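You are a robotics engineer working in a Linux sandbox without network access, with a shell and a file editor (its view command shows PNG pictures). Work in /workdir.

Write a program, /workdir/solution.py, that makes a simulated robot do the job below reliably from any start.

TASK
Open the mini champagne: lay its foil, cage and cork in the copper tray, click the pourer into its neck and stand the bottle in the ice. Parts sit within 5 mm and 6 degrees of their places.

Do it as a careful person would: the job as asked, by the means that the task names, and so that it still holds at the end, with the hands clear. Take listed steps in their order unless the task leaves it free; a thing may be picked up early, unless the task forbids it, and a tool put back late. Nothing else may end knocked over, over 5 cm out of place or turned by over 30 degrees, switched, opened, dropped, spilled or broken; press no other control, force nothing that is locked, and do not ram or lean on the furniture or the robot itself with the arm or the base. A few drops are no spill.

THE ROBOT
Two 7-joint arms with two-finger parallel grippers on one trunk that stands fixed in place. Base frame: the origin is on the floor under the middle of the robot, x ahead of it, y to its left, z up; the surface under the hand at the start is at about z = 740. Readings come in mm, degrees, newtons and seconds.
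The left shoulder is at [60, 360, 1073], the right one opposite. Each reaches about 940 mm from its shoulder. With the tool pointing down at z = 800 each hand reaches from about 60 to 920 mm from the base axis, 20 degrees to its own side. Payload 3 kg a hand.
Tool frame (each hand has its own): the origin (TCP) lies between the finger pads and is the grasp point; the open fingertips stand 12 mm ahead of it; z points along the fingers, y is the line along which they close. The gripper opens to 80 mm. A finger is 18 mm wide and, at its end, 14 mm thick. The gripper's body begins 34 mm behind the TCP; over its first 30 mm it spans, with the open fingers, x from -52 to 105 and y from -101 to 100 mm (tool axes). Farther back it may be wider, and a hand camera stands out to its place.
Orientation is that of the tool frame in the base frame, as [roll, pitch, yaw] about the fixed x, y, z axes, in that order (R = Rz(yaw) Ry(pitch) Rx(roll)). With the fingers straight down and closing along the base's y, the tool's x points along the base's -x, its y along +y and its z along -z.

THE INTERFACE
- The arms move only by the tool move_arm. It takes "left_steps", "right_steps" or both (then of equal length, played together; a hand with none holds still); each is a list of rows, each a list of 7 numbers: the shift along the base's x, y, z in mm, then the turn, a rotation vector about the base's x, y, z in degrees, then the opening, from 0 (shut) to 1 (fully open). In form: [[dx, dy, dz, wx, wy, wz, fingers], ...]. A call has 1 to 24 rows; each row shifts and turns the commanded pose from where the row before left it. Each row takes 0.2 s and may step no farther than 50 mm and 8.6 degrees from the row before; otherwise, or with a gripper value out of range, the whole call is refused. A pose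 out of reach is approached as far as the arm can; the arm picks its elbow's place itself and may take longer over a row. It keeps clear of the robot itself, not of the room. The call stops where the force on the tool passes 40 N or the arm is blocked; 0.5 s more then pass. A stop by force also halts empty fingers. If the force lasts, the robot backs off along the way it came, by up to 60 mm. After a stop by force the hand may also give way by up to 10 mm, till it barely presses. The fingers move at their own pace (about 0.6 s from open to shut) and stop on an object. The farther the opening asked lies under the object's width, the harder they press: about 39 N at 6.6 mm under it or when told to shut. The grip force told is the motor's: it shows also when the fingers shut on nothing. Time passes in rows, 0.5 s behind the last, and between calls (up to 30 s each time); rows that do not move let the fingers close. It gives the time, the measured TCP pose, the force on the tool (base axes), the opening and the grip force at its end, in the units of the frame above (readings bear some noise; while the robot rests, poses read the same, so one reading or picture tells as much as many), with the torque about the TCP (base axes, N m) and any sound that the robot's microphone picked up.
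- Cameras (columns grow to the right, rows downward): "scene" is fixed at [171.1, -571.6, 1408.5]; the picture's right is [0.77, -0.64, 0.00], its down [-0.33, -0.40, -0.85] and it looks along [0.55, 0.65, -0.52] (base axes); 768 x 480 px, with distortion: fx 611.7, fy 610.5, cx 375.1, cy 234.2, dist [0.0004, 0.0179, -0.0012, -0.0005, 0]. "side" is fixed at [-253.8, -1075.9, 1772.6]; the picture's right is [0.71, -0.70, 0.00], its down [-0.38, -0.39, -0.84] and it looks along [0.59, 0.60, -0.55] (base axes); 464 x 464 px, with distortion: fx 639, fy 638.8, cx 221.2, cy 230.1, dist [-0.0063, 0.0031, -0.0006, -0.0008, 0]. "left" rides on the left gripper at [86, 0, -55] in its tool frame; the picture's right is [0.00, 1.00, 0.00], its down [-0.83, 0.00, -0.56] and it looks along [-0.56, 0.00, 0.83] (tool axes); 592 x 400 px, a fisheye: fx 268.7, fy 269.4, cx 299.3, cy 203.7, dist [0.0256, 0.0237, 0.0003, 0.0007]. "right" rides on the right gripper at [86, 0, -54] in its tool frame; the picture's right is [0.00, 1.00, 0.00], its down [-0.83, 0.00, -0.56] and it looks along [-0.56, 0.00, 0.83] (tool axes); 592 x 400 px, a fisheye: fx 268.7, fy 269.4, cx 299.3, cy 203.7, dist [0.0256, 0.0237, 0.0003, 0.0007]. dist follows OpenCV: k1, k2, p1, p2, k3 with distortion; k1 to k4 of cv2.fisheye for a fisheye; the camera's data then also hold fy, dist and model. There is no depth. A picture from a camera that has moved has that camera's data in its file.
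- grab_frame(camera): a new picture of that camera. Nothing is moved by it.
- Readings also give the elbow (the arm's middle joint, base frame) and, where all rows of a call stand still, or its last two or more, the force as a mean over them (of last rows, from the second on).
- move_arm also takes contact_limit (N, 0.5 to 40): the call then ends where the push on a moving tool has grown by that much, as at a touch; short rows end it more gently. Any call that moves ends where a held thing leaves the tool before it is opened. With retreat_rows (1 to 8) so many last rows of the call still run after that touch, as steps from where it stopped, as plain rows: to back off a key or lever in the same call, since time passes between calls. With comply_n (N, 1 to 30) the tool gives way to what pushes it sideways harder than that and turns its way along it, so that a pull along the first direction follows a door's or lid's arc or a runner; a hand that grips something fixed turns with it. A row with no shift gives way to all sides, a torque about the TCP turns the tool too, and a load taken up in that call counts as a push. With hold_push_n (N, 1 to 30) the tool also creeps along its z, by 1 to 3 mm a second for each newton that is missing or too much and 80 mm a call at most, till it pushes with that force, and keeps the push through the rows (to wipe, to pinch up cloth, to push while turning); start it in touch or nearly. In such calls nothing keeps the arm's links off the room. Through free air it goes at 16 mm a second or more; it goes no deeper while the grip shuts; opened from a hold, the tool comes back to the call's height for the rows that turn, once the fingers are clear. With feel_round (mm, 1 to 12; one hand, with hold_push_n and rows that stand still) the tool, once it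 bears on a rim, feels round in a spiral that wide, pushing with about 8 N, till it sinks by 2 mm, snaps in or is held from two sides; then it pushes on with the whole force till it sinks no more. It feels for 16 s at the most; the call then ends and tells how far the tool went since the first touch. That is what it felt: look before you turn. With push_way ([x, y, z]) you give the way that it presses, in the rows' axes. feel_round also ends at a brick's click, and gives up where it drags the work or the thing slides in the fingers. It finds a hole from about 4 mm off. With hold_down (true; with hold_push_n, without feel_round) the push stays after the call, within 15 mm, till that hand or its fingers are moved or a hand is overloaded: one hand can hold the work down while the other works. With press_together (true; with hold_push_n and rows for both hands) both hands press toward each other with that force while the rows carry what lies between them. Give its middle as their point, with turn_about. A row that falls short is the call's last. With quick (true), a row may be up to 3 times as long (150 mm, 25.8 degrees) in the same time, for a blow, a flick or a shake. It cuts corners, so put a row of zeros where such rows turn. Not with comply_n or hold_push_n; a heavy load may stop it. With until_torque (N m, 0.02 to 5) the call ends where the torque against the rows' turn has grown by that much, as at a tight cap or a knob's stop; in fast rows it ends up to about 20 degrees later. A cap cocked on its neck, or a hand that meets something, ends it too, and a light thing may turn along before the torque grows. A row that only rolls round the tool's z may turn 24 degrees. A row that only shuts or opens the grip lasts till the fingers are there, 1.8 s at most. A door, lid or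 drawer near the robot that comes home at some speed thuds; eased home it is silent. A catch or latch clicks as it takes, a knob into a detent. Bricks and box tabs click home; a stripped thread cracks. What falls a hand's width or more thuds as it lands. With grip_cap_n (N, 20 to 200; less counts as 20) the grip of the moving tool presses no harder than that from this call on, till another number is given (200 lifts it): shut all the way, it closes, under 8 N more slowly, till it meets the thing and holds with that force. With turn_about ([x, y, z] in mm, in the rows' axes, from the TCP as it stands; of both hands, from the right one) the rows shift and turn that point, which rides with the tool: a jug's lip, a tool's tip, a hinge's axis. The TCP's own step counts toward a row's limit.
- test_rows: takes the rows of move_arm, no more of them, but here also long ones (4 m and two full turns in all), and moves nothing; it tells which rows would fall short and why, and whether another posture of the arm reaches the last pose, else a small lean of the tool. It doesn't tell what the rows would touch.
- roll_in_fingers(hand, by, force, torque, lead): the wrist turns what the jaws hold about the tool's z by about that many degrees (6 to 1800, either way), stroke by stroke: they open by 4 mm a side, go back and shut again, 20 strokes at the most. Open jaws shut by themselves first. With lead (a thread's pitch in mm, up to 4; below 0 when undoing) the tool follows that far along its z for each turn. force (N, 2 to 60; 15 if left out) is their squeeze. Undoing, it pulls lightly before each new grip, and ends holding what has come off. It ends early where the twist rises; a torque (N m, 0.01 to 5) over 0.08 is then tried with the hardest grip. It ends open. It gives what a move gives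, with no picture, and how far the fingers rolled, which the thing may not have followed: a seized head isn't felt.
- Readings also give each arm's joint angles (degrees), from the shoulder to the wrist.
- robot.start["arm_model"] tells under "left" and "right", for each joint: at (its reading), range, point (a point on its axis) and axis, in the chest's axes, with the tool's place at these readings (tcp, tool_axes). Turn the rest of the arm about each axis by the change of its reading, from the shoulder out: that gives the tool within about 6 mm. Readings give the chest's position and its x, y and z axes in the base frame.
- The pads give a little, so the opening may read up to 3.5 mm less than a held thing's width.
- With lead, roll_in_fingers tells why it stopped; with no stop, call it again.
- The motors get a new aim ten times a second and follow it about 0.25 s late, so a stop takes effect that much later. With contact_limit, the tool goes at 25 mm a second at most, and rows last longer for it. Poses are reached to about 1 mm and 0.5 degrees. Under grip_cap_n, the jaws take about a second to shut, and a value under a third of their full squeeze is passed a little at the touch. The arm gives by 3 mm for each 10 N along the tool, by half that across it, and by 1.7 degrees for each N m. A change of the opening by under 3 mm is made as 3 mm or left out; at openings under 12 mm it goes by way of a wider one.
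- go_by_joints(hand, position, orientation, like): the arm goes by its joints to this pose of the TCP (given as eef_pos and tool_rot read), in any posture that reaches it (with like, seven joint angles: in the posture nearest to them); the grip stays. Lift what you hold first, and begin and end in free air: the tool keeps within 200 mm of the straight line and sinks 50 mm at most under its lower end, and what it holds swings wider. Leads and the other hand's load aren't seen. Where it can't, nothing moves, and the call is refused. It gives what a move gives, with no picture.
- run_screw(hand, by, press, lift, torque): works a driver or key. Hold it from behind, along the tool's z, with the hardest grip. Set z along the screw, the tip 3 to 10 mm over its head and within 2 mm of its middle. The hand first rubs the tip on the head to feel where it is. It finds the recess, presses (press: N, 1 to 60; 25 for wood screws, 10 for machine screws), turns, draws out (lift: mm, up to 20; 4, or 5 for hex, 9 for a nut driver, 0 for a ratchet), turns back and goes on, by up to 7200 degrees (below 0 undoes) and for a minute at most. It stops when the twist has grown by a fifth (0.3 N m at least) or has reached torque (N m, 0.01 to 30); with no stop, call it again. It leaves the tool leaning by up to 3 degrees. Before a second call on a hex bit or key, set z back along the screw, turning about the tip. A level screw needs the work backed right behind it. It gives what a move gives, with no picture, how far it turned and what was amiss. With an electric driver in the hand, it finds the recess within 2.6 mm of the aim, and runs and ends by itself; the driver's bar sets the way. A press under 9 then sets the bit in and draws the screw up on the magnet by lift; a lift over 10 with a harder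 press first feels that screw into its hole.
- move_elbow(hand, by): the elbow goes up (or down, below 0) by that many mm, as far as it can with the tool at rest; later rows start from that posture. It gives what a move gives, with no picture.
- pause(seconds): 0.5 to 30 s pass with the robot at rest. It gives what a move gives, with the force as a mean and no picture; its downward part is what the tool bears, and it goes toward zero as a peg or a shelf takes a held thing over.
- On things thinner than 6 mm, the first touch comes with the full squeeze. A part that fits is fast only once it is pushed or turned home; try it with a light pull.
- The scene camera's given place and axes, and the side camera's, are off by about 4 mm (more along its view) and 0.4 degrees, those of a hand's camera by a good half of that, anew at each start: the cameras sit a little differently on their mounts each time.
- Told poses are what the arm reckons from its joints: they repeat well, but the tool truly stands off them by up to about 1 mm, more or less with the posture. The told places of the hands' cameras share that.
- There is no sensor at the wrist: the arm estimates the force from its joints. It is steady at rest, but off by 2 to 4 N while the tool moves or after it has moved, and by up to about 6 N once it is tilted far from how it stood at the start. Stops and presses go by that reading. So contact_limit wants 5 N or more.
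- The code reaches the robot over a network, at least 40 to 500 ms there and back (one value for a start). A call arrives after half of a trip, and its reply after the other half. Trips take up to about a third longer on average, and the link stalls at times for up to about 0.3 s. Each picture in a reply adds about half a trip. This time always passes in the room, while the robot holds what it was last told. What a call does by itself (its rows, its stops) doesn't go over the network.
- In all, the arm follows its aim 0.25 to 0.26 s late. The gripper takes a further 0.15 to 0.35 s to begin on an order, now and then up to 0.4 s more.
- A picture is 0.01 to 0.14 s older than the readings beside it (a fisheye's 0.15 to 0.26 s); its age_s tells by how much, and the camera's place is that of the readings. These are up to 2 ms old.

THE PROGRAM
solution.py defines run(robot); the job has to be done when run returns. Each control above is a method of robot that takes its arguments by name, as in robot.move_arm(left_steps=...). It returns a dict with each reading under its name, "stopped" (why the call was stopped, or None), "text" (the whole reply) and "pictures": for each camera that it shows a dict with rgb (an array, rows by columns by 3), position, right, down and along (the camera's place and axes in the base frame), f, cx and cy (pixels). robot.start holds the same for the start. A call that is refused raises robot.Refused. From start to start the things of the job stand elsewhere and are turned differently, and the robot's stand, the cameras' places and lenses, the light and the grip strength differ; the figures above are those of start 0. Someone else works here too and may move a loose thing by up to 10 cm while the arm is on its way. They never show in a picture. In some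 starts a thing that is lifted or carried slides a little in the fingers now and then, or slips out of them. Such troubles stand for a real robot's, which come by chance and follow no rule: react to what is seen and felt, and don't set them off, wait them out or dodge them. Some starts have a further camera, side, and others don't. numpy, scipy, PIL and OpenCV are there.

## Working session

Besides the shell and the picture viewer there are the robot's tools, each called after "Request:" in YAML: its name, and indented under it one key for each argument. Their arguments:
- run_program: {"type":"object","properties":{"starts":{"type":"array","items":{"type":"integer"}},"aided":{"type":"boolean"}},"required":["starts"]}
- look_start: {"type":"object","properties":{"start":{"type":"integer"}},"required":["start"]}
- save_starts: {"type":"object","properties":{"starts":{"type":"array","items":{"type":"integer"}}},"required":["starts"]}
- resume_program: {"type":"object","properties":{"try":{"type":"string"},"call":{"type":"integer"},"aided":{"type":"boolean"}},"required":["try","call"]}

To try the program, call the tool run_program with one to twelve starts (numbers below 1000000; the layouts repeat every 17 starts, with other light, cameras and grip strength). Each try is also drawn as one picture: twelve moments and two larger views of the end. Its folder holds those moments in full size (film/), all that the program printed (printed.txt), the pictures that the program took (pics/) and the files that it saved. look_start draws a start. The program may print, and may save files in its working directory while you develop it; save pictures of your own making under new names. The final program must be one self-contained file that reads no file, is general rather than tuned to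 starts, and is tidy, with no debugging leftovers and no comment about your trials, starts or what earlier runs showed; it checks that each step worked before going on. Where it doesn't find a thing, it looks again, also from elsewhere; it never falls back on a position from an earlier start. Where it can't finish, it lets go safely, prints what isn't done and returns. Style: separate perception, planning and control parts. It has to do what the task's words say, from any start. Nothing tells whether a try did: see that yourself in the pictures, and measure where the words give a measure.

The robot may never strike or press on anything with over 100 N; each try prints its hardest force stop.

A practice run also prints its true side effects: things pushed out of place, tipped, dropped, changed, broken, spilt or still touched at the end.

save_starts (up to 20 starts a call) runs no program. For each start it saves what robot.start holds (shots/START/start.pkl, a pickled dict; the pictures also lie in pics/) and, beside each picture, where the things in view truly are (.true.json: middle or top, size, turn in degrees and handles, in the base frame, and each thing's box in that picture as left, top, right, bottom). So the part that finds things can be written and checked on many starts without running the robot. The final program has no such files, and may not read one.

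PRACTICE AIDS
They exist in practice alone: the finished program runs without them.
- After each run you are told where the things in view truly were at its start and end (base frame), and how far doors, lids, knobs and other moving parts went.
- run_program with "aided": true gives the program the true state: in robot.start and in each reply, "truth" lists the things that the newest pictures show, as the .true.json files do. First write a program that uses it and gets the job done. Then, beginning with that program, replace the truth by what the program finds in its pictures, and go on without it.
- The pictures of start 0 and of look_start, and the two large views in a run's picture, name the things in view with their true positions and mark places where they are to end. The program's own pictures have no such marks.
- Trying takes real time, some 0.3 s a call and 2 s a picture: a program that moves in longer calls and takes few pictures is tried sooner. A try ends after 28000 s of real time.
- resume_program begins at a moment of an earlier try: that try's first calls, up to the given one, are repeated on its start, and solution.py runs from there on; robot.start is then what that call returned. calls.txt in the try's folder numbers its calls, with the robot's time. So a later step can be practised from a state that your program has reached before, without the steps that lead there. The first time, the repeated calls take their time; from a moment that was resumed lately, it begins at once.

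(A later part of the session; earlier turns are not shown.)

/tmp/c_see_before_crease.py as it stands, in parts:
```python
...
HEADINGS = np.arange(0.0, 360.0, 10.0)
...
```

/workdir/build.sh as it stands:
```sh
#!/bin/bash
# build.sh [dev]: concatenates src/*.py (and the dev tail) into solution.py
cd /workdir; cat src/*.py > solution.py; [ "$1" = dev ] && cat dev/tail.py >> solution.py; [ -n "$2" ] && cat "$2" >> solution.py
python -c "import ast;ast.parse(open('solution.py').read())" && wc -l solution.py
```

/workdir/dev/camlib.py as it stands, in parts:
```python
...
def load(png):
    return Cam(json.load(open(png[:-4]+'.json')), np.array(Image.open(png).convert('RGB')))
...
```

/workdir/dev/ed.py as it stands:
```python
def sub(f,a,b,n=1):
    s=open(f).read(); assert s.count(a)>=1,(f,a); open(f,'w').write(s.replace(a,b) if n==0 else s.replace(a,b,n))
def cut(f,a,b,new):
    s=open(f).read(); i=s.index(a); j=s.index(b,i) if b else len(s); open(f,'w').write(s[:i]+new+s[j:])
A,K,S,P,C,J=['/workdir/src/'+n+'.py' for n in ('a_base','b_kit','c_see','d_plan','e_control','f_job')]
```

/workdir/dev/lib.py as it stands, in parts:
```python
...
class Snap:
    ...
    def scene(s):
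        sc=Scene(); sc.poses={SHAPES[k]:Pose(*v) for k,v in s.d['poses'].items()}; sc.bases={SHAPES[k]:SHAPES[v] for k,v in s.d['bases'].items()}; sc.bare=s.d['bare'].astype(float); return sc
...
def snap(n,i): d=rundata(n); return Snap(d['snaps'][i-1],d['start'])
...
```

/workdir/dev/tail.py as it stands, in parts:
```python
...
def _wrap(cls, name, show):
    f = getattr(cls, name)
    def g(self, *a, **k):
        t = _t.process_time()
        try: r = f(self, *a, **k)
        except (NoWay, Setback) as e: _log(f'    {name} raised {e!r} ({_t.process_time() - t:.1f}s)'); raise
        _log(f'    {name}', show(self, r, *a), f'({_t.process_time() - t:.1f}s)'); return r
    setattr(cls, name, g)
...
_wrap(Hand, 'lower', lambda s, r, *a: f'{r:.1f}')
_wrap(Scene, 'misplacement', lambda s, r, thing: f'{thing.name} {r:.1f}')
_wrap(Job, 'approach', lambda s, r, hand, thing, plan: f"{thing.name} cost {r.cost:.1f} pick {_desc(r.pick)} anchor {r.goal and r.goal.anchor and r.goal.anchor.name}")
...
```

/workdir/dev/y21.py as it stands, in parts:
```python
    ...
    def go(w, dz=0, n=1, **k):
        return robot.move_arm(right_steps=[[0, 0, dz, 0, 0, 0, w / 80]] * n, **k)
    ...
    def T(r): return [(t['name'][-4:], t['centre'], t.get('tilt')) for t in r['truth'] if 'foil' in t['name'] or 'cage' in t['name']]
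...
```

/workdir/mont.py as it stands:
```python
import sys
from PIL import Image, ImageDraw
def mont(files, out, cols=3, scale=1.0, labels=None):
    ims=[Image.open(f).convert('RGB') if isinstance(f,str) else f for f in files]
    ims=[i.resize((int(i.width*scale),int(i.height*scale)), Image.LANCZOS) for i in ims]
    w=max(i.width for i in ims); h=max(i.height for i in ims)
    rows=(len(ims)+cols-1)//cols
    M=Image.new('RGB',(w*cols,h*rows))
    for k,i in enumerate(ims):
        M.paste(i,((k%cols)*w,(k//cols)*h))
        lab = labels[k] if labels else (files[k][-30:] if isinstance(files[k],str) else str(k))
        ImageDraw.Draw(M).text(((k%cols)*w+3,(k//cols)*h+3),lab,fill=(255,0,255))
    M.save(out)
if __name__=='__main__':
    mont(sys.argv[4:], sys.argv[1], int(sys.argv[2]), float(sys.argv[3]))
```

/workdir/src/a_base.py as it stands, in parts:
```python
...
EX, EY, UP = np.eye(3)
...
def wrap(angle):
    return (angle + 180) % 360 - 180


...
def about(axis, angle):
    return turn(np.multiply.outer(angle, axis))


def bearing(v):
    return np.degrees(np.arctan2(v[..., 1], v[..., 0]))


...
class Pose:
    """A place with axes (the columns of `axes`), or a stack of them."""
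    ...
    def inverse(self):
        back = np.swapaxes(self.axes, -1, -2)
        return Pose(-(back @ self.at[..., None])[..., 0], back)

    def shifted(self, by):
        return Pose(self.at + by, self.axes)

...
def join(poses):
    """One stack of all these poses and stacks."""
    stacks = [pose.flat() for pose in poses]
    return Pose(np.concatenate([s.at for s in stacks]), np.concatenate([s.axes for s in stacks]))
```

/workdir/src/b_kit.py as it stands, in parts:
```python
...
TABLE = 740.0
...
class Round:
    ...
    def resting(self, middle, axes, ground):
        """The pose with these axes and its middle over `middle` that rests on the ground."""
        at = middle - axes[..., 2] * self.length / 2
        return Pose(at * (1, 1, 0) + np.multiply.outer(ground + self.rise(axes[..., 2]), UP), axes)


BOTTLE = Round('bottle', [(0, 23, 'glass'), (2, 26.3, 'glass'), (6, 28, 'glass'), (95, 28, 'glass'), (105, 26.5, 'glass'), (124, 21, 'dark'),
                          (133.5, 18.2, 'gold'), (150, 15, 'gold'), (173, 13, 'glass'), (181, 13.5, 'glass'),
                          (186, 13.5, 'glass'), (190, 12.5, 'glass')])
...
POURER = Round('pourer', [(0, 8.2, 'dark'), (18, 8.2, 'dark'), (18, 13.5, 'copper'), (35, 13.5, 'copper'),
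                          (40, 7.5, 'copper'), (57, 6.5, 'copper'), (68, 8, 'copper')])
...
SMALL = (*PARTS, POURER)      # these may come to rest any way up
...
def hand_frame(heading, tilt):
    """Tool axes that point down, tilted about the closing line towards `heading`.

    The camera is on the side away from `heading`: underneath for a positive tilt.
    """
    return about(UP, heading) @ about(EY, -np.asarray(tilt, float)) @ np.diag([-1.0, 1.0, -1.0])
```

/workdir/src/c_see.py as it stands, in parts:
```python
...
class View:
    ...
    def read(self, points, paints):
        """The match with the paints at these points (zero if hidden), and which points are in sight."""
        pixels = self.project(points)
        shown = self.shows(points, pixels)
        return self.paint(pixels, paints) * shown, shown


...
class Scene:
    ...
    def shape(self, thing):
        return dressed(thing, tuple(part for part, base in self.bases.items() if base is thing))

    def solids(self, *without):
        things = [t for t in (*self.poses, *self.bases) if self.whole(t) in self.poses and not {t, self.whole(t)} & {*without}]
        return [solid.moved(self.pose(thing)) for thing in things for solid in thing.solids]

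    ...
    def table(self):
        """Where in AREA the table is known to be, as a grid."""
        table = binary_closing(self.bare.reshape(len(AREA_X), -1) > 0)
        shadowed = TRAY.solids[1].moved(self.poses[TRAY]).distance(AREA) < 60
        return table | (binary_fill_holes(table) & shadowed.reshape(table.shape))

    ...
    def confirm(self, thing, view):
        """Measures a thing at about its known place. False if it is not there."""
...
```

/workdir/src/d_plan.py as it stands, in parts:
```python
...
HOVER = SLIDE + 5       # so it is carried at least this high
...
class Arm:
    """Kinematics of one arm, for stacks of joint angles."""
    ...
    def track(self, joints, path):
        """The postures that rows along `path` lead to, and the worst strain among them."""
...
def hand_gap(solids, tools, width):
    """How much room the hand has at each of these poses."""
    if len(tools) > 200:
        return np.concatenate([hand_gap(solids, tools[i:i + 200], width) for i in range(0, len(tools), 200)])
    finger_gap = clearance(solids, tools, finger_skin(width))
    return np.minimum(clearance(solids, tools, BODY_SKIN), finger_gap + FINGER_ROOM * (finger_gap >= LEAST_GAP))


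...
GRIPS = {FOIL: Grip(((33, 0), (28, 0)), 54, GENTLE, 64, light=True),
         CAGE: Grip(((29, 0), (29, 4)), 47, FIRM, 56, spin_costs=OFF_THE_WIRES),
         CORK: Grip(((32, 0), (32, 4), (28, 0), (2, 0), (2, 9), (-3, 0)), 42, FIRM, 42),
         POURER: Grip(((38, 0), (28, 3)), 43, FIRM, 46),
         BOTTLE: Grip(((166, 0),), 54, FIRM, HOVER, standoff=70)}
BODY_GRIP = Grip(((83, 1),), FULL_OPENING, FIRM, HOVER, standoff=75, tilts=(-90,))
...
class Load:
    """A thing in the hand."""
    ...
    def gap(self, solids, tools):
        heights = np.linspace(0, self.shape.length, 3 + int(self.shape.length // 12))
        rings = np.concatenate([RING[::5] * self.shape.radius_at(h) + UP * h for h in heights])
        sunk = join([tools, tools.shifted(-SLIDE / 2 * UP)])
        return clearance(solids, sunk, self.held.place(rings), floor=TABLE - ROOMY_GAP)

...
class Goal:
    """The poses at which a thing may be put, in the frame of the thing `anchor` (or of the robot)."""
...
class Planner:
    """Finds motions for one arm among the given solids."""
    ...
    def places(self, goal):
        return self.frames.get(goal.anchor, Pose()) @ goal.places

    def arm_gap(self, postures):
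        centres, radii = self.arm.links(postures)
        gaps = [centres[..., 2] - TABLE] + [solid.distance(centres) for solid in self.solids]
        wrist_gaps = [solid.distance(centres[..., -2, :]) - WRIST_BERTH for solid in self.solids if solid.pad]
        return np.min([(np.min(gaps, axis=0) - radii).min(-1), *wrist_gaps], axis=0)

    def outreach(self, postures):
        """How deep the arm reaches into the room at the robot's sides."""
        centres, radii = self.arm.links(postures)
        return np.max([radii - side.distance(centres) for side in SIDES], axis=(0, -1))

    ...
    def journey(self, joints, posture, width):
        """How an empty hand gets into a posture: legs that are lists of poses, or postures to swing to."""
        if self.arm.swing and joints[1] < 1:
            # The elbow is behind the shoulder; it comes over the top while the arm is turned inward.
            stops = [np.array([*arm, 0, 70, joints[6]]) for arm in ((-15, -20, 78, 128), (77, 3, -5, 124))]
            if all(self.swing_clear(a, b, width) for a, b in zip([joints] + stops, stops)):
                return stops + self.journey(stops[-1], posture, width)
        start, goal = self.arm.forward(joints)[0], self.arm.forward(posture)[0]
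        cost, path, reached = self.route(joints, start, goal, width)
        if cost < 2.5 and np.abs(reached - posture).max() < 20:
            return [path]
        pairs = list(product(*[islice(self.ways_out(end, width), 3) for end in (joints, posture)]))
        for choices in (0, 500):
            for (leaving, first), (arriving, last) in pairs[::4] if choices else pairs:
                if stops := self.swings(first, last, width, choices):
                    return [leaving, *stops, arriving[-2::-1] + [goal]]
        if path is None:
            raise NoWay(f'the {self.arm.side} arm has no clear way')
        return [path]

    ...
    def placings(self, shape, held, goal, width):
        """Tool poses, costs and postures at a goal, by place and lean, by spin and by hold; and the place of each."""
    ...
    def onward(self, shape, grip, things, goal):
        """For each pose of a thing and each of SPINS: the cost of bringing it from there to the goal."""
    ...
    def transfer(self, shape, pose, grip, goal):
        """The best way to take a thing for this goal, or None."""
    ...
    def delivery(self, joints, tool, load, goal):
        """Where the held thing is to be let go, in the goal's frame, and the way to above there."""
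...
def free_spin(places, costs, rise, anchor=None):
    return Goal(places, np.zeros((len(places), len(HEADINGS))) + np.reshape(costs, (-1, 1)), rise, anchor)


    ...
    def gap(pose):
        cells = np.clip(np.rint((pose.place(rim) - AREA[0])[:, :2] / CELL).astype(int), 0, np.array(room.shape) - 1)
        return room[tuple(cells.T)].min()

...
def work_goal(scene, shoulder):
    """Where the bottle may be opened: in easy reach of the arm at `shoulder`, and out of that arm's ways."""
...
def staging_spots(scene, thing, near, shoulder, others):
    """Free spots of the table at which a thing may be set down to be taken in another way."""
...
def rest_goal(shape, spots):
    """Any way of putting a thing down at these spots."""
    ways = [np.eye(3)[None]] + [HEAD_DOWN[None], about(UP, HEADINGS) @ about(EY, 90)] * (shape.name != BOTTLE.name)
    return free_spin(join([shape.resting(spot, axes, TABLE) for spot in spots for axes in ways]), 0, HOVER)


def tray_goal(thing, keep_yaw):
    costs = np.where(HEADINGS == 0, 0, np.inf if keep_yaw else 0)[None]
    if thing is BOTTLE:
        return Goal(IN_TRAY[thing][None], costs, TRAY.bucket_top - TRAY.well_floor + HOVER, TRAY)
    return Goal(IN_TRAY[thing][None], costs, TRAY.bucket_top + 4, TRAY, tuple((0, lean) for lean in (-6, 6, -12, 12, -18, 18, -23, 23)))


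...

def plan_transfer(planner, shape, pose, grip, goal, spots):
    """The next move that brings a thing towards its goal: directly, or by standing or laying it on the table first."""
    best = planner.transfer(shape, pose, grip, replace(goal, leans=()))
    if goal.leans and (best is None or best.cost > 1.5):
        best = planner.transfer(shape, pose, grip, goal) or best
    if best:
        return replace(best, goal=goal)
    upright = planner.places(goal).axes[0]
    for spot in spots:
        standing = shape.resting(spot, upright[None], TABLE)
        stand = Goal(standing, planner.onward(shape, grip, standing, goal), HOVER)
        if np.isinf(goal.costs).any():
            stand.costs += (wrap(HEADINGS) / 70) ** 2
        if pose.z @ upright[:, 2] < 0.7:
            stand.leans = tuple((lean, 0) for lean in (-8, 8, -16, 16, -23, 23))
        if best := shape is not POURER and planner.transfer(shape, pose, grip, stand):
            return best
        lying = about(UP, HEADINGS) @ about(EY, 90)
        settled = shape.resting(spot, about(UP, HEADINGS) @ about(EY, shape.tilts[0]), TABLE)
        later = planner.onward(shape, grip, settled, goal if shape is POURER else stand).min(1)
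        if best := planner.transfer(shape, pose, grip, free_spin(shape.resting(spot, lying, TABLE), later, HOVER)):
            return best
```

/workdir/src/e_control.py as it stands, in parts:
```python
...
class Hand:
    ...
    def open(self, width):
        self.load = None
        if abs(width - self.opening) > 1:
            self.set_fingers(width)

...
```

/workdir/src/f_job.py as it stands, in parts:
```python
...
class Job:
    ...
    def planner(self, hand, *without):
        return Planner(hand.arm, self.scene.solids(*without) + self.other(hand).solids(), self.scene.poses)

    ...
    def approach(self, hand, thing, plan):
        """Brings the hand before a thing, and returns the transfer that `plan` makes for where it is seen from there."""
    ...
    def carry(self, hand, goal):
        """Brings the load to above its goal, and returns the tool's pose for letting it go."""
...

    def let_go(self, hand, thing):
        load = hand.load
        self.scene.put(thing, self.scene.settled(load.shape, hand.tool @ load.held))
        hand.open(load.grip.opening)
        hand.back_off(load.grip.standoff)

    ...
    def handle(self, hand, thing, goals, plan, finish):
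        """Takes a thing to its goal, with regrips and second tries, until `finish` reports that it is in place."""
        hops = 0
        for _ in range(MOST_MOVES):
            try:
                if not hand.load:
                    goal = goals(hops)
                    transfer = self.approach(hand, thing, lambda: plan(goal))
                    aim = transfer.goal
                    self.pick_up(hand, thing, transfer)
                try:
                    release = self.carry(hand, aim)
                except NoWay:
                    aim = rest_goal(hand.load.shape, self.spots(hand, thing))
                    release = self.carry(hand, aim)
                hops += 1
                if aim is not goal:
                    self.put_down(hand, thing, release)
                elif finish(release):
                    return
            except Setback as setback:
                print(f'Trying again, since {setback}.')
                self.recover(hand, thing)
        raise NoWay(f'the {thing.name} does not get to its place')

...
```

```bash
cd /workdir/dev && cat q1.py q1all.sh
```

```text
# offline: survey from the start pictures, then plan the whole job kinematically
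from lib import *
import dbg
if os.environ.get('V'): dbg.on()
def desc(t):
    z=t.z; y=t.axes[:,1]; h=bearing(y)-90; return f"at {t.at.round(0)} head {wrap(h):.0f} tilt {np.degrees(np.arctan2(z@towards(h),-z[2])):.0f}"
def survey(s):
    st=start(s); sc=Scene(); V=[]
    for h in ('left','right'):
        tool=tool_of(st,h); V.append(View(st['pictures'][h],calibrate_camera(st['pictures'][h],tool),hand_solids(tool,80)))
    for th in (TRAY,LEAFLET,STAND,BOTTLE):
        if not sc.find(th,V): print('   not found',th.name)
    T=truth_of(s)['mini champagne bottle']
    if BOTTLE not in sc.poses: sc.poses[BOTTLE]=Pose(np.array(T['centre'])*[1,1,0]+740*UP,about(UP,T['yaw']))
    for v in V: sc.map_table(v)
    if s%17==5: sc.bare[(AREA[:,0]>240)&(AREA[:,0]<450)&(AREA[:,1]>-290)&(AREA[:,1]<130)]=1
    print('  bottle err',(sc.poses[BOTTLE].at-T['centre'])[:2],wrap(sc.poses[BOTTLE].yaw-T['yaw']).round(1))
    return st,sc
def sim(s):
    t0=time.time(); st,sc=survey(s); print('START',s,f'{time.time()-t0:.1f}s')
    arms={h:Arm(st,h) for h in ('left','right')}; q={h:np.array(st[h+'_joint angles'],float) for h in arms}; w={'left':80,'right':80}
    def planner(h,*wo):
        o='left' if h=='right' else 'right'
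        return Planner(arms[h],sc.solids(*wo)+arms[o].solids(q[o],w[o]),sc.poses)
    def execute(h,thing,T):
        dbg.dump()
        if T is None: raise NoWay('no transfer')
        A=arms[h]; g=T.load.grip
        legs=planner(h).journey(q[h],T.posture,g.opening); q[h]=T.posture
        q[h]=A.track(q[h],sweep(A.forward(q[h])[0],T.pick)+sweep(T.pick,T.pick.shifted(g.lift*UP)))[0][-1]
        sc.take(thing); P=planner(h); local,path=P.delivery(q[h],T.pick.shifted(g.lift*UP),T.load,T.goal)
        end=P.frames.get(T.goal.anchor,Pose())@local; place=end@T.load.held.inverse()
        q[h]=A.track(q[h],path+sweep(place.shifted(UP*T.goal.rise),place)+sweep(place,backed(place,g.standoff))*(h=='right'))[0][-1]
        print(f"  {h[0]} {thing.name:7s} cost {T.cost:.1f} legs {[len(l) if isinstance(l,list) else 'J' for l in legs]} pick {desc(T.pick)} -> {desc(place)} rows {len(path)} top {max([0]+[p.at[2] for p in path]):.0f} {'ANCHOR' if T.goal.anchor else ''} lean {angle_between(end.z,UP):.0f} {time.time()-t0:.1f}s q {q[h].round().astype(int)}")
        if abs(end.z[2])>.7: end=T.load.shape.resting(T.load.shape.middle(end),turn(np.degrees(np.cross(end.z,UP*np.sign(end.z[2]))))@end.axes,740) if not T.goal.anchor else end
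        elif thing is CORK: end=CORK.resting(CORK.middle(end),about(UP,bearing(end.z))@about(EY,76),740)
        dbg.LOG.clear(); sc.put(thing,end); return T.goal.anchor
    def tow(place):
        T=planner('right',TRAY).tow(sc.pose(TRAY),place); A=arms['right']
        if T is None: raise NoWay('no tow')
        legs=planner('right').journey(q['right'],T.posture,52); end=backed(place@T.load.held.inverse(),110)
        q['right']=A.track(T.posture,sweep(A.forward(T.posture)[0],end))[0][-1]
        print(f"  tow {(place.at-sc.pose(TRAY).at)[:2].round()} cost {T.cost:.1f} legs {[len(l) if isinstance(l,list) else 'J' for l in legs]} {desc(T.pick)}"); sc.note(TRAY,place,[])
    q['right']=arms['right'].solve(PARKED[None])[0][0]
    home=sc.pose(TRAY); t0=time.time(); near=tray_in_reach(sc,arms['right']); print(f'  tray plan {time.time()-t0:.0f}s',near is not None and wrap(near.yaw-home.yaw).round())
    if near is not None: tow(near); q['right']=arms['right'].solve(PARKED[None])[0][0]
    t0=time.time(); T=planner('left',BOTTLE).transfer(sc.shape(BOTTLE),sc.pose(BOTTLE),BODY_GRIP,work_goal(sc,arms['right'].shoulder))
    execute('left',BOTTLE,T); w['left']=56
    for th in (FOIL,CAGE,CORK,POURER,BOTTLE):
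        if th is BOTTLE:
            A=arms['left']; a=A.forward(q['left'])[0]; b=backed(a,75); q['left']=A.track(q['left'],sweep(a,b))[0][-1]; w['left']=80
        for hop in range(4):
            t0=time.time(); P=planner('right',th)
            T=plan_transfer(P,sc.shape(th),sc.pose(th),GRIPS[th],NECK_GOAL if th is POURER else tray_goal(th,th in (CAGE,BOTTLE) and hop<3),staging_spots(sc,th,sc.pose(th).at,arms['right'].shoulder,P.solids))
            if T is None: dbg.dump(); print('  NO WAY',th.name); sc.take(th); break
            if execute('right',th,T): break
        if th is POURER: sc.take(POURER); sc.bases[POURER]=BOTTLE
if __name__=='__main__':
    for s in map(int,sys.argv[1:]):
        try: sim(s)
        except NoWay as e: dbg.dump(); print('  NOWAY',e)
(python q1.py $1 > /tmp/a.txt 2>&1 &  python q1.py $2 > /tmp/b.txt 2>&1; wait); cat /tmp/a.txt /tmp/b.txt | sed "s/at \[/[/g; s/ rows.* top/ top/; s/pick //; s/'//g; s/\. / /g; s/\.\]/]/g; s/head /h/g; s/tilt /t/g; s/ANCHOR/*/; s/  */ /g" | grep -v "bottle err" | cut -c1-170
```

```bash
cd /workdir/dev && export OMP_NUM_THREADS=1 OPENBLAS_NUM_THREADS=1 && cat > q30.py <<'E'
exec(open('lib.py').read())
s=snap((48,113),35); sc=s.scene(); arm=Arm(s.st,'right')
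pose=sc.poses[BOTTLE]; shape=sc.shape(BOTTLE)
pl=Planner(arm,sc.solids(BOTTLE)+s.other,sc.poses); goal=tray_goal(BOTTLE,True)
t=plan_transfer(pl,shape,pose,GRIPS[BOTTLE],goal,staging_spots(sc,BOTTLE,pose.at,arm.shoulder,pl.solids)); print(t.cost,t.pick.at,bearing(t.pick.axes[:,1])-90,t.posture,t.goal is goal)
pick=Pose([578.9,132.3,906.2],hand_frame(-57,-60)); load=Load(shape,pick.inverse()@pose,GRIPS[BOTTLE])
_f=Planner.follow
def f(self,joints,path,width,load=None,spare=0.):
    r=_f(self,joints,path,width,load,spare)
    if path:
        ps,c=self.arm.track(joints,path); T=join(path)
        print(len(path),round(T.at[:,2].max()),'cost',round(r[0],2),'track',round(c,2), '' if ps is None else (round(hand_gap(self.solids,T,width).min(),1),round(self.arm_gap(ps).min(),1),load and round(load.gap(self.solids,T).min(),1),ps[-1].round()))
    return r
Planner.follow=f
lifted=pick.shifted(25*UP); q=arm.approach(np.array([22,45,12,84,57,69,57.]),lifted,10)[0]; print('from',q,arm.low,arm.high)
print(pl.placings(shape,load.held[None],goal,54)[1].ravel()[:3])
try: print(len(pl.delivery(q,lifted,load,goal)[1]))
except NoWay as e: print(e)
E
python q30.py
```

```text
1.6302941413961467 [578.61 132.12 906.27] -36.7000820631148 [27.08 59.44 -0.44 50.1  46.   97.55 58.32] False
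from [21.98 43.76 12.01 84.94 57.02 69.23 57.69] [-164.  -99. -164.    6. -164.  -33. -209.] [164.  99. 164. 174. 164. 179. 119.]
[0.25  inf  inf]
17 1027 cost inf track inf 
19 1027 cost inf track inf 
20 1027 cost inf track inf 
23 1067 cost inf track inf 
26 1127 cost inf track inf 
30 1197 cost inf track inf 
35 1027 cost inf track inf 
37 1027 cost inf track inf 
38 1027 cost inf track inf 
41 1067 cost inf track inf 
44 1127 cost inf track inf 
48 1197 cost inf track inf 
there is no clear way to put down the bottle
```

```bash
cd /workdir/dev && export OMP_NUM_THREADS=1 OPENBLAS_NUM_THREADS=1 && cat > q31.py <<'E'
exec(open('lib.py').read())
s=snap((48,116),6); sc=s.scene(); arm=Arm(s.st,'left'); print('before',sc.poses[BOTTLE].at)
sc.confirm(BOTTLE,s.view)
pose=sc.poses[BOTTLE]; shape=sc.shape(BOTTLE)
pl=Planner(arm,sc.solids(BOTTLE)+s.other,sc.poses); goal=work_goal(sc,Arm(s.st,'right').shoulder); print(goal.places.at[:,:2].tolist(),goal.costs[:,0])
t=pl.transfer(shape,pose,BODY_GRIP,goal); print(t.cost,t.pick.at,bearing(t.pick.axes[:,1])-90,t.posture,t.goal is goal)
pick=Pose([728.8,74.9,824.7],hand_frame(113,-90)); load=Load(shape,pick.inverse()@pose,BODY_GRIP)
_f=Planner.follow
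def f(self,joints,path,width,load=None,spare=0.):
    r=_f(self,joints,path,width,load,spare)
    if path:
        ps,c=self.arm.track(joints,path); T=join(path)
        print(len(path),T.at[-1].round(),round(T.at[:,2].max()),'cost',round(r[0],2),'track',round(c,2), '' if ps is None else (round(hand_gap(self.solids,T,width).min(),1),round(self.arm_gap(ps).min(),1),load and round(load.gap(self.solids,T).min(),1),self.outreach(ps).max().round(),ps[-1].round()))
    return r
Planner.follow=f
lifted=pick.shifted(25*UP); q=arm.approach(np.array([18,52,-8,98,124,77,28.]),lifted,10)[0]
try: print(len(pl.delivery(q,lifted,load,goal)[1]))
except NoWay as e: print(e)
E
python q31.py | sed 's/np.float64//g' | head -40
```

```text
before [726.81  72.13 739.48]
[[580.0, 120.0], [610.0, 110.0], [570.0, 150.0], [600.0, 140.0], [590.0, 90.0], [630.0, 90.0], [560.0, 100.0], [650.0, 70.0], [630.0, 130.0], [570.0, 180.0], [650.0, 110.0], [610.0, 70.0], [670.0, 50.0], [670.0, 90.0], [600.0, 170.0], [690.0, 70.0]] [0.57 0.81 0.83 0.95 1.   1.07 1.24 1.34 1.34 1.37 1.42 1.49 1.53 1.58 1.64 1.75]
1.7452543516785908 [729.88  74.17 824.69] -246.0000621817014 [ 32.54  53.92 -30.06 108.97 133.36  94.3   31.13] True
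5 [578. 121. 848.] 849 cost 0.0 track 0.0 ((35.0), (55.2), (29.0), (-8.0), array([ 16.,  34.,  -7., 134., 130.,  85.,  12.]))
2 [578. 121. 823.] 836 cost 0.0 track 0.0 ((32.2), (30.2), None, (-9.0), array([ 16.,  38.,  -7., 132., 130.,  87.,  11.]))
4 [542. 187. 823.] 823 cost inf track 0.0 ((31.9), (29.9), None, (16.0), array([ 12.,  36., -12., 139., 122.,  93.,   8.]))
5 [579. 122. 848.] 849 cost 0.0 track 0.0 ((35.0), (55.2), (29.0), (-5.0), array([ 16.,  36.,  -9., 129., 118.,  88.,  16.]))
2 [579. 122. 823.] 836 cost 0.0 track 0.0 ((32.2), (30.2), None, (-7.0), array([ 16.,  40.,  -9., 127., 118.,  89.,  14.]))
4 [554. 193. 823.] 823 cost inf track 0.0 ((31.9), (29.9), None, (20.0), array([ 11.,  39., -14., 132., 111.,  95.,  12.]))
6 [568. 151. 848.] 849 cost inf track 0.0 ((35.0), (55.2), (29.0), (5.0), array([ 14.,  33.,  -9., 136., 126.,  88.,  12.]))
7 [568. 151. 848.] 850 cost inf track 0.0 ((35.0), (55.2), (29.0), (5.0), array([ 14.,  33.,  -9., 136., 126.,  88.,  12.]))
7 [568. 151. 848.] 850 cost inf track 0.0 ((35.0), (55.2), (29.0), (5.0), array([ 14.,  33.,  -9., 136., 126.,  88.,  12.]))
10 [568. 151. 848.] 890 cost inf track 0.0 ((35.0), (55.0), (29.0), (26.0), array([ 15.,  33.,  -9., 136., 126.,  88.,  12.]))
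12 [568. 151. 848.] 950 cost inf track 0.0 ((35.0), (55.2), (29.0), (59.0), array([ 15.,  33., -10., 136., 126.,  88.,  12.]))
16 [568. 151. 848.] 1020 cost inf track 0.0 ((35.0), (55.2), (29.0), (75.0), array([ 16.,  33., -11., 136., 127.,  88.,  12.]))
5 [579. 122. 848.] 849 cost 0.0 track 0.0 ((35.0), (54.9), (29.0), (-5.0), array([ 16.,  39., -12., 123., 108.,  92.,  19.]))
2 [579. 122. 823.] 836 cost 0.0 track 0.0 ((32.2), (30.2), None, (-6.0), array([ 16.,  43., -11., 121., 108.,  93.,  18.]))
4 [567. 196. 823.] 823 cost inf track 0.0 ((31.9), (29.9), None, (22.0), array([ 11.,  43., -16., 123., 101.,  98.,  16.]))
4 [608. 111. 848.] 849 cost 0.0 track 0.0 ((35.0), (55.2), (29.0), (-13.0), array([ 17.,  36.,  -7., 128., 130.,  83.,  14.]))
2 [608. 111. 823.] 836 cost 0.0 track 0.0 ((32.2), (30.2), None, (-14.0), array([ 17.,  40.,  -6., 126., 131.,  84.,  13.]))
4 [572. 177. 823.] 823 cost inf track 0.0 ((31.9), (29.9), None, (11.0), array([ 13.,  38., -11., 134., 124.,  91.,  11.]))
4 [609. 112. 848.] 849 cost 0.0 track 0.0 ((35.0), (55.2), (29.0), (-10.0), array([ 17.,  39.,  -9., 124., 119.,  86.,  19.]))
2 [609. 112. 823.] 836 cost 0.0 track 0.0 ((32.2), (30.2), None, (-11.0), array([ 16.,  43.,  -9., 121., 119.,  87.,  17.]))
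4 [584. 183. 823.] 823 cost inf track 0.0 ((31.9), (29.9), None, (15.0), array([ 12.,  41., -13., 127., 112.,  93.,  15.]))
6 [569. 152. 848.] 849 cost inf track 0.0 ((35.0), (55.2), (29.0), (7.0), array([ 14.,  35., -11., 131., 115.,  91.,  15.]))
7 [569. 152. 848.] 850 cost inf track 0.0 ((35.0), (55.2), (29.0), (7.0), array([ 14.,  35., -11., 131., 115.,  91.,  15.]))
7 [569. 152. 848.] 850 cost inf track 0.0 ((35.0), (55.2), (29.0), (7.0), array([ 14.,  35., -11., 131., 115.,  91.,  15.]))
10 [569. 152. 848.] 890 cost inf track 0.0 ((35.0), (55.0), (29.0), (18.0), array([ 14.,  35., -11., 131., 115.,  90.,  15.]))
12 [569. 152. 848.] 950 cost inf track 0.0 ((35.0), (55.2), (29.0), (50.0), array([ 14.,  35., -11., 131., 115.,  90.,  15.]))
16 [569. 152. 848.] 1020 cost inf track 0.0 ((35.0), (55.2), (29.0), (77.0), array([ 14.,  35., -12., 131., 115.,  91.,  15.]))
5 [598. 141. 848.] 849 cost 0.0 track 0.0 ((35.0), (55.2), (29.0), (-1.0), array([ 15.,  35.,  -8., 131., 127.,  86.,  14.]))
2 [598. 141. 823.] 836 cost 0.0 track 0.0 ((32.2), (30.2), None, (-2.0), array([ 15.,  39.,  -8., 129., 128.,  87.,  13.]))
4 [562. 207. 823.] 823 cost inf track 0.0 ((31.9), (29.9), None, (24.0), array([ 11.,  37., -13., 136., 120.,  93.,  10.]))
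5 [599. 142. 848.] 849 cost inf track 0.0 ((35.0), (55.2), (29.0), (2.0), array([ 15.,  38., -11., 126., 116.,  89.,  18.]))
6 [599. 142. 848.] 850 cost inf track 0.0 ((35.0), (55.2), (29.0), (2.0), array([ 15.,  38., -11., 126., 116.,  89.,  18.]))
6 [599. 142. 848.] 850 cost inf track 0.0 ((35.0), (55.2), (29.0), (2.0), array([ 15.,  38., -11., 126., 116.,  89.,  18.]))
9 [599. 142. 848.] 890 cost inf track 0.0 ((35.0), (55.0), (29.0), (7.0), array([ 15.,  38., -11., 126., 116.,  89.,  18.]))
11 [599. 142. 848.] 950 cost inf track 0.0 ((35.0), (55.2), (29.0), (40.0), array([ 15.,  38., -11., 126., 116.,  89.,  18.]))
15 [599. 142. 848.] 1020 cost inf track 0.0 ((35.0), (55.2), (29.0), (68.0), array([ 15.,  38., -11., 126., 116.,  89.,  18.]))
4 [609. 112. 848.] 849 cost 0.0 track 0.0 ((35.0), (54.7), (29.0), (-9.0), array([ 16.,  42., -11., 118., 109.,  91.,  22.]))Traceback (most recent call last):
  File "/workdir/dev/q31.py", line 17, in <module>
    try: print(len(pl.delivery(q,lifted,load,goal)[1]))
                   ~~~~~~~~~~~^^^^^^^^^^^^^^^^^^^^
  File "/workdir/src/d_plan.py", line 519, in delivery
    cost, path = self.carriage(joints, tool, places[k], load, goal.rise)
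                 ~~~~~~~~~~~~~^^^^^^^^^^^^^^^^^^^^^^^^^^^^^^^^^^^^^^^^^^
  File "/workdir/src/d_plan.py", line 469, in carriage
    cost, path, joints = self.route(joints, start, above, width, load)
                         ~~~~~~~~~~^^^^^^^^^^^^^^^^^^^^^^^^^^^^^^^^^^^
  File "/workdir/src/d_plan.py", line 350, in route
    cost, posture = self.follow(joints, path, width, load, spare=1.5)
                    ~~~~~~~~~~~^^^^^^^^^^^^^^^^^^^^^^^^^^^^^^^^^^^^^^
  File "/workdir/dev/q31.py", line 13, in f
    print(len(path),T.at[-1].round(),round(T.at[:,2].max()),'cost',round(r[0],2),'track',round(c,2), '' if ps is None else (round(hand_gap(self.solids,T,width).min(),1),round(self.arm_gap(ps).min(),1),load and round(load.gap(self.solids,T).min(),1),self.outreach(ps).max().round(),ps[-1].round()))
                                                                                         ~~~~~^^^^^
TypeError: type numpy.ndarray doesn't define __round__ method
```

```bash
cd /workdir/dev && export OMP_NUM_THREADS=1 OPENBLAS_NUM_THREADS=1 && cat > /tmp/e.py <<'E'
from ed import *
sub(P,"if cost < 2.5 and np.abs(reached - posture).max() < 20:","if cost < 2.5 and np.abs(reached - posture).max() < (8 if self.arm.swing else 20):")
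cut(P,"def plan_transfer(",None,'''def stopovers(planner, shape, pose, grip, goal, spots):
    """Goals on the table, standing or lying, from which a thing can be taken anew for its goal."""
    upright, lying = planner.places(goal).axes[0], about(UP, HEADINGS) @ about(EY, 90)
    for spot in spots:
        stand = goal
        if shape is not POURER:     # it cannot stand by itself
            standing = shape.resting(spot, upright[None], TABLE)
            stand = Goal(standing, planner.onward(shape, grip, standing, goal), HOVER)
            if np.isinf(goal.costs).any():
                stand.costs += (wrap(HEADINGS) / 70) ** 2
            if pose.z @ upright[:, 2] < 0.7:
                stand.leans = tuple((lean, 0) for lean in (-8, 8, -16, 16, -23, 23))
            yield stand
        if shape in SMALL:
            settled = shape.resting(spot, about(UP, HEADINGS) @ about(EY, shape.tilts[0]), TABLE)
            yield free_spin(shape.resting(spot, lying, TABLE), planner.onward(shape, grip, settled, stand).min(1), HOVER)


def plan_transfer(planner, shape, pose, grip, goal, spots):
    """The next move that brings a thing towards its goal: directly, or by way of the table."""
    best = planner.transfer(shape, pose, grip, replace(goal, leans=()))
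    if goal.leans and (best is None or best.cost > 1.5):
        best = planner.transfer(shape, pose, grip, goal) or best
    if best:
        return replace(best, goal=goal)
    transfers = (planner.transfer(shape, pose, grip, stop) for stop in stopovers(planner, shape, pose, grip, goal, spots))
    return next(filter(None, transfers), None)

''')
sub(P,"* (shape.name != BOTTLE.name)","* (shape in SMALL)")
sub(J,'''                try:
                    release = self.carry(hand, aim)
                except NoWay:
                    aim = rest_goal(hand.load.shape, self.spots(hand, thing))
                    release = self.carry(hand, aim)
''','''                aim, release = self.carry_towards(hand, thing, aim, goal)
''')
sub(J,'''    def let_go(self, hand, thing):''','''    def carry_towards(self, hand, thing, aim, goal):
        """Carries the load to its aim or, if there is no way there, to the table. Returns which, and the pose for letting it go."""
        with suppress(NoWay):
            return aim, self.carry(hand, aim)
        load, spots = hand.load, self.spots(hand, thing)
        for stop in stopovers(self.planner(hand), load.shape, hand.tool @ load.held, load.grip, goal, spots):
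            with suppress(NoWay):
                return stop, self.carry(hand, stop)
        stop = rest_goal(load.shape, spots)
        return stop, self.carry(hand, stop)

    def let_go(self, hand, thing):''')
sub('tail.py',"_wrap(Scene, 'misplacement', lambda s, r, thing: f'{thing.name} {r:.1f}')","_wrap(Scene, 'misplacement', lambda s, r, thing: f'{thing.name} {r:.1f} views {len(s.sightings.get(thing, []))}')")
E
PYTHONPATH=. python /tmp/e.py; time bash q1all.sh "11 9 7" "14 5 16"
```

```text
START 11 3.8s
 tray plan 12s False
 l bottle cost 1.6 legs [J, J, 0, J, J, 3] [668 193 823] h126 t-90 -> [580 131 823] h120 t-90 top 848 lean 0 7.0s q [ 39 42 -28 134 140 97 19]
 r foil cost 0.6 legs [15] [580 130 943] h-50 t-15 -> [ 796 -116 777] h-86 t-15 top 1007 * lean 0 2.6s q [20 58 -8 66 26 56 86]
 r cage cost 0.6 legs [4, J, 1] [580 130 944] h110 t15 -> [ 781 -170 773] h74 t15 top 994 * lean 0 2.4s q [ 19 49 -9 84 29 44 -82]
 r cork cost 3.8 legs [4, J, 2] [577 127 946] h40 t45 -> [ 618 -297 757] h60 t-45 top 982 lean 90 19.9s q [ 17 49 1 87 -29 82 -27]
 r cork cost 2.9 legs [5, J, 5] [ 602 -324 758] h60 t29 -> [ 610 -319 776] h-106 t-59 top 801 lean 164 7.2s q [ 15 39 -31 121 89 77 26]
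 r cork cost 0.4 legs [5, J, 6] [ 611 -315 772] h4 t15 -> [ 724 -134 776] h24 t15 top 876 * lean 180 1.7s q [ 11 39 7 106 -7 20 -2]
 r pourer cost 0.4 legs [5] [585 -42 781] h50 t7 -> [580 130 950] h60 t7 top 992 * lean 0 1.1s q [ 40 28 3 92 1 53 -18]
 r bottle cost 0.6 legs [4, J, 5] [580 130 906] h-50 t-60 -> [771 -18 922] h-86 t-60 top 1027 * lean 0 0.8s q [15 48 -7 74 71 73 63]
START 9 2.2s
 tray plan 38s -23.0
 tow [-40 -12] cost 0.9 legs [10] [ 743 -168 820] h1 t0
 l bottle cost 3.2 legs [J, J, 0, J, J, 4] [761 171 822] h120 t-90 -> [620 151 823] h120 t-90 top 848 lean 0 2.5s q [ 32 44 -26 127 136 95 21]
 r foil cost 1.5 legs [16] [620 150 943] h10 t7 -> [ 809 -136 777] h-12 t7 top 1007 * lean 0 2.4s q [22 56 -7 71 2 47 30]
 r cage cost 1.3 legs [20] [620 150 944] h90 t-7 -> [ 851 -173 773] h148 t-7 top 995 * lean 0 1.9s q [ 12 67 4 51 -11 58 -128]
 r cork cost 3.7 legs [4, J, 2] [617 147 946] h40 t45 -> [ 657 -325 757] h100 t-45 top 983 lean 90 17.5s q [ -4 43 24 107 -70 68 -35]
 r cork cost 3.0 legs [5, J, 7] [ 663 -356 758] h100 t29 -> [ 660 -359 776] h-72 t-59 top 801 lean 164 6.0s q [ 1 60 -27 78 63 100 29]
 r cork cost 0.4 legs [34] [ 658 -355 772] h88 t15 -> [ 793 -208 776] h88 t15 top 876 * lean 180 1.5s q [ 9 52 -1 77 21 50 -93]
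 r pourer cost 0.3 legs [4, J, 4] [635 9 781] h-20 t0 -> [620 150 950] h-10 t-0 top 992 * lean 0 1.1s q [40 44 4 64 -3 73 53]
 r bottle cost 0.8 legs [1, J, 3] [620 150 906] h-110 t-52 -> [ 710 -114 922] h-52 t-52 top 1027 * lean 0 0.6s q [ 8 63 -9 42 51 108 55]
START 7 2.1s
 tray plan 34s 23.0
 tow [-41 -10] cost 1.9 legs [11] [ 823 -179 820] h31 t0
 l bottle cost 2.0 legs [J, J, 0, J, J, J, 4] [708 62 823] h118 t-90 -> [670 41 823] h110 t-90 top 848 lean 0 1.5s q [ 41 54 -28 109 138 90 30]
 r foil cost 0.4 legs [20] [670 40 943] h150 t-23 -> [ 802 -136 777] h144 t-23 top 1007 * lean 0 2.6s q [ 24 52 -5 81 -25 38 -104]
 r cage cost 3.2 legs [8] [670 40 944] h160 t15 -> [815 -83 774] h-76 t15 top 1000 * lean 6 9.2s q [ 45 75 -44 50 29 63 94]
 r cork cost 5.8 legs [4, J, 2] [667 38 946] h30 t45 -> [ 703 -415 757] h80 t-45 top 983 lean 90 16.0s q [ -5 52 17 87 -58 75 -39]
 r cork cost 5.0 legs [5, J, 7] [ 697 -446 758] h80 t29 -> [ 700 -449 776] h-96 t-59 top 801 lean 164 4.0s q [ -8 57 -24 83 72 90 36]
 r cork cost 2.8 legs [5, J, 6] [ 701 -445 777] h-6 t15 -> [ 870 -112 782] h34 t15 top 922 * lean 168 3.6s q [ 16 63 4 60 -16 40 -7]
 r pourer cost 0.4 legs [9] [ 685 -141 781] h-10 t0 -> [670 40 950] h40 t-0 top 992 * lean 0 1.7s q [26 37 11 76 -7 68 -3]
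 r bottle cost 1.8 legs [34] [670 40 906] h-130 t-53 -> [670 40 906] h-56 t-53 top 931 lean 0 1.0s q [18 52 -2 63 51 87 59]
 r bottle cost 1.3 legs [13] [670 40 906] h-136 t-60 -> [ 826 -234 922] h-86 t-60 top 1027 * lean 0 0.4s q [-13 62 10 49 50 87 68]
START 14 3.6s
 tray plan 9s False
 l bottle cost 1.8 legs [J, J, 0, J, 6] [728 73 823] h113 t-90 -> [580 121 823] h120 t-90 top 848 lean 0 0.7s q [ 39 42 -27 134 140 96 18]
 r foil cost 0.8 legs [15] [580 120 943] h-40 t-15 -> [ 838 -190 777] h-92 t-15 top 1002 * lean 0 2.5s q [ 15 64 -11 55 28 61 88]
 r cage cost 0.7 legs [21] [580 120 944] h30 t-15 -> [ 836 -245 773] h108 t-15 top 995 * lean 0 2.2s q [ 12 62 0 60 -18 58 -87]
 r cork cost 3.8 legs [4, J, 4] [577 118 946] h30 t45 -> [ 582 -187 757] h120 t-45 top 988 lean 90 20.9s q [ -3 41 38 119 -81 70 -30]
 r cork cost 3.0 legs [5, J, 7] [ 598 -214 758] h120 t29 -> [ 590 -220 776] h-52 t-59 top 801 lean 164 6.9s q [ 20 56 -30 87 59 101 21]
 r cork cost 0.4 legs [5, J, 6] [ 587 -216 772] h18 t15 -> [ 772 -224 776] h38 t15 top 876 * lean 180 1.7s q [ 5 43 5 98 9 26 -37]
 r pourer cost 0.4 legs [14] [584 -42 781] h120 t0 -> [580 120 950] h130 t0 top 992 * lean 0 1.2s q [ 39 32 5 83 -3 65 -86]
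 r bottle cost 1.2 legs [43] [580 120 906] h-100 t-52 -> [580 120 906] h-42 t-52 top 931 lean 0 3.3s q [28 52 -4 63 50 92 56]
 r bottle cost 0.8 legs [9] [580 120 906] h-102 t-52 -> [ 789 -101 922] h-82 t-52 top 1027 * lean 0 0.4s q [ 11 52 -12 64 63 82 65]
 not found bottle
START 5 2.3s
 tray plan 17s False
 l bottle cost 3.3 legs [J, J, 0, J, 6] [316 -6 823] h171 t-90 -> [349 60 823] h170 t-90 top 848 lean 0 1.1s q [ 117 41 -37 152 -106 69 12]
 r foil cost 0.6 legs [0, J, 1] [350 60 943] h-70 t-23 -> [ 550 -100 777] h-107 t-23 top 1007 * lean 0 3.5s q [ 27 23 2 132 60 17 79]
 r cage cost 0.6 legs [10] [350 60 944] h-50 t-15 -> [ 495 -103 773] h23 t-15 top 1000 * lean 0 2.7s q [ 38 26 -8 122 7 48 2]
 r cork cost 4.0 legs [4, J, 1] [354 59 946] h170 t90 -> [372 -47 757] h120 t-0 top 988 lean 90 58.7s q [ 40 15 4 148 -3 17 -72]
 r cork cost 4.0 legs [5, J, 5] [388 -74 758] h120 t29 -> [467 84 777] h-57 t-52 top 972 lean 157 10.2s q [ 22 38 11 112 62 54 40]
 r cork cost 0.7 legs [23] [466 86 772] h63 t-15 -> [511 -37 776] h133 t-15 top 876 * lean 180 2.1s q [ 38 25 1 126 -30 32 -68]
 r pourer cost 0.4 legs [4, J, 4] [ 540 -213 781] h-170 t0 -> [350 60 950] h-130 t0 top 992 * lean 0 1.3s q [ 36 -1 19 131 1 50 -175]
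 r bottle cost 0.8 legs [40] [350 60 906] h40 t-53 -> [635 -45 922] h113 t-53 top 1027 * lean 0 0.8s q [ 45 40 1 81 -47 88 -51]
START 16 2.2s
 tray plan 46s 23.0
 tow [-39 -16] cost 1.3 legs [12] [713 -79 820] h38 t0
 l bottle cost 1.9 legs [J, J, 0, J, J, 4] [768 154 823] h125 t-90 -> [579 131 823] h120 t-90 top 848 lean 0 2.1s q [ 37 42 -26 134 139 96 18]
 r foil cost 0.5 legs [0, J, 3] [580 130 943] h-170 t-23 -> [703 -39 777] h141 t-23 top 1007 * lean 0 3.1s q [ 42 45 -13 93 -21 37 -92]
 r cage cost 1.0 legs [4, J, 1] [580 130 944] h-80 t-22 -> [722 14 773] h-79 t-22 top 1000 * lean 0 2.8s q [25 53 -1 76 31 49 83]
 r cork cost 4.0 legs [5, J, 2] [577 127 946] h40 t45 -> [ 621 -330 757] h40 t-45 top 974 lean 90 18.0s q [ 15 55 -5 76 -16 90 -23]
 r cork cost 3.2 legs [5, J, 5] [ 597 -351 758] h40 t29 -> [ 610 -350 776] h-129 t-59 top 801 lean 164 4.7s q [ 16 32 -31 133 108 66 26]
 r cork cost 0.9 legs [5, J, 4] [ 613 -346 772] h-179 t0 -> [776 -25 776] h-149 t0 top 916 * lean 180 1.5s q [ 21 66 8 50 -9 64 -183]
 r pourer cost 0.4 legs [16] [584 -40 781] h110 t0 -> [580 130 950] h120 t0 top 992 * lean 0 1.1s q [ 40 34 5 81 -3 66 -75]
 r bottle cost 0.7 legs [3, J, 3] [580 130 906] h-60 t-53 -> [ 724 -138 922] h-59 t-53 top 1027 * lean 0 0.8s q [ 6 58 -8 51 51 102 55]
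real	3m55.269s
user	7m18.428s
sys	0m1.223s
```

```bash
cd /workdir && ./build.sh dev
```

```text
2340 solution.py
```

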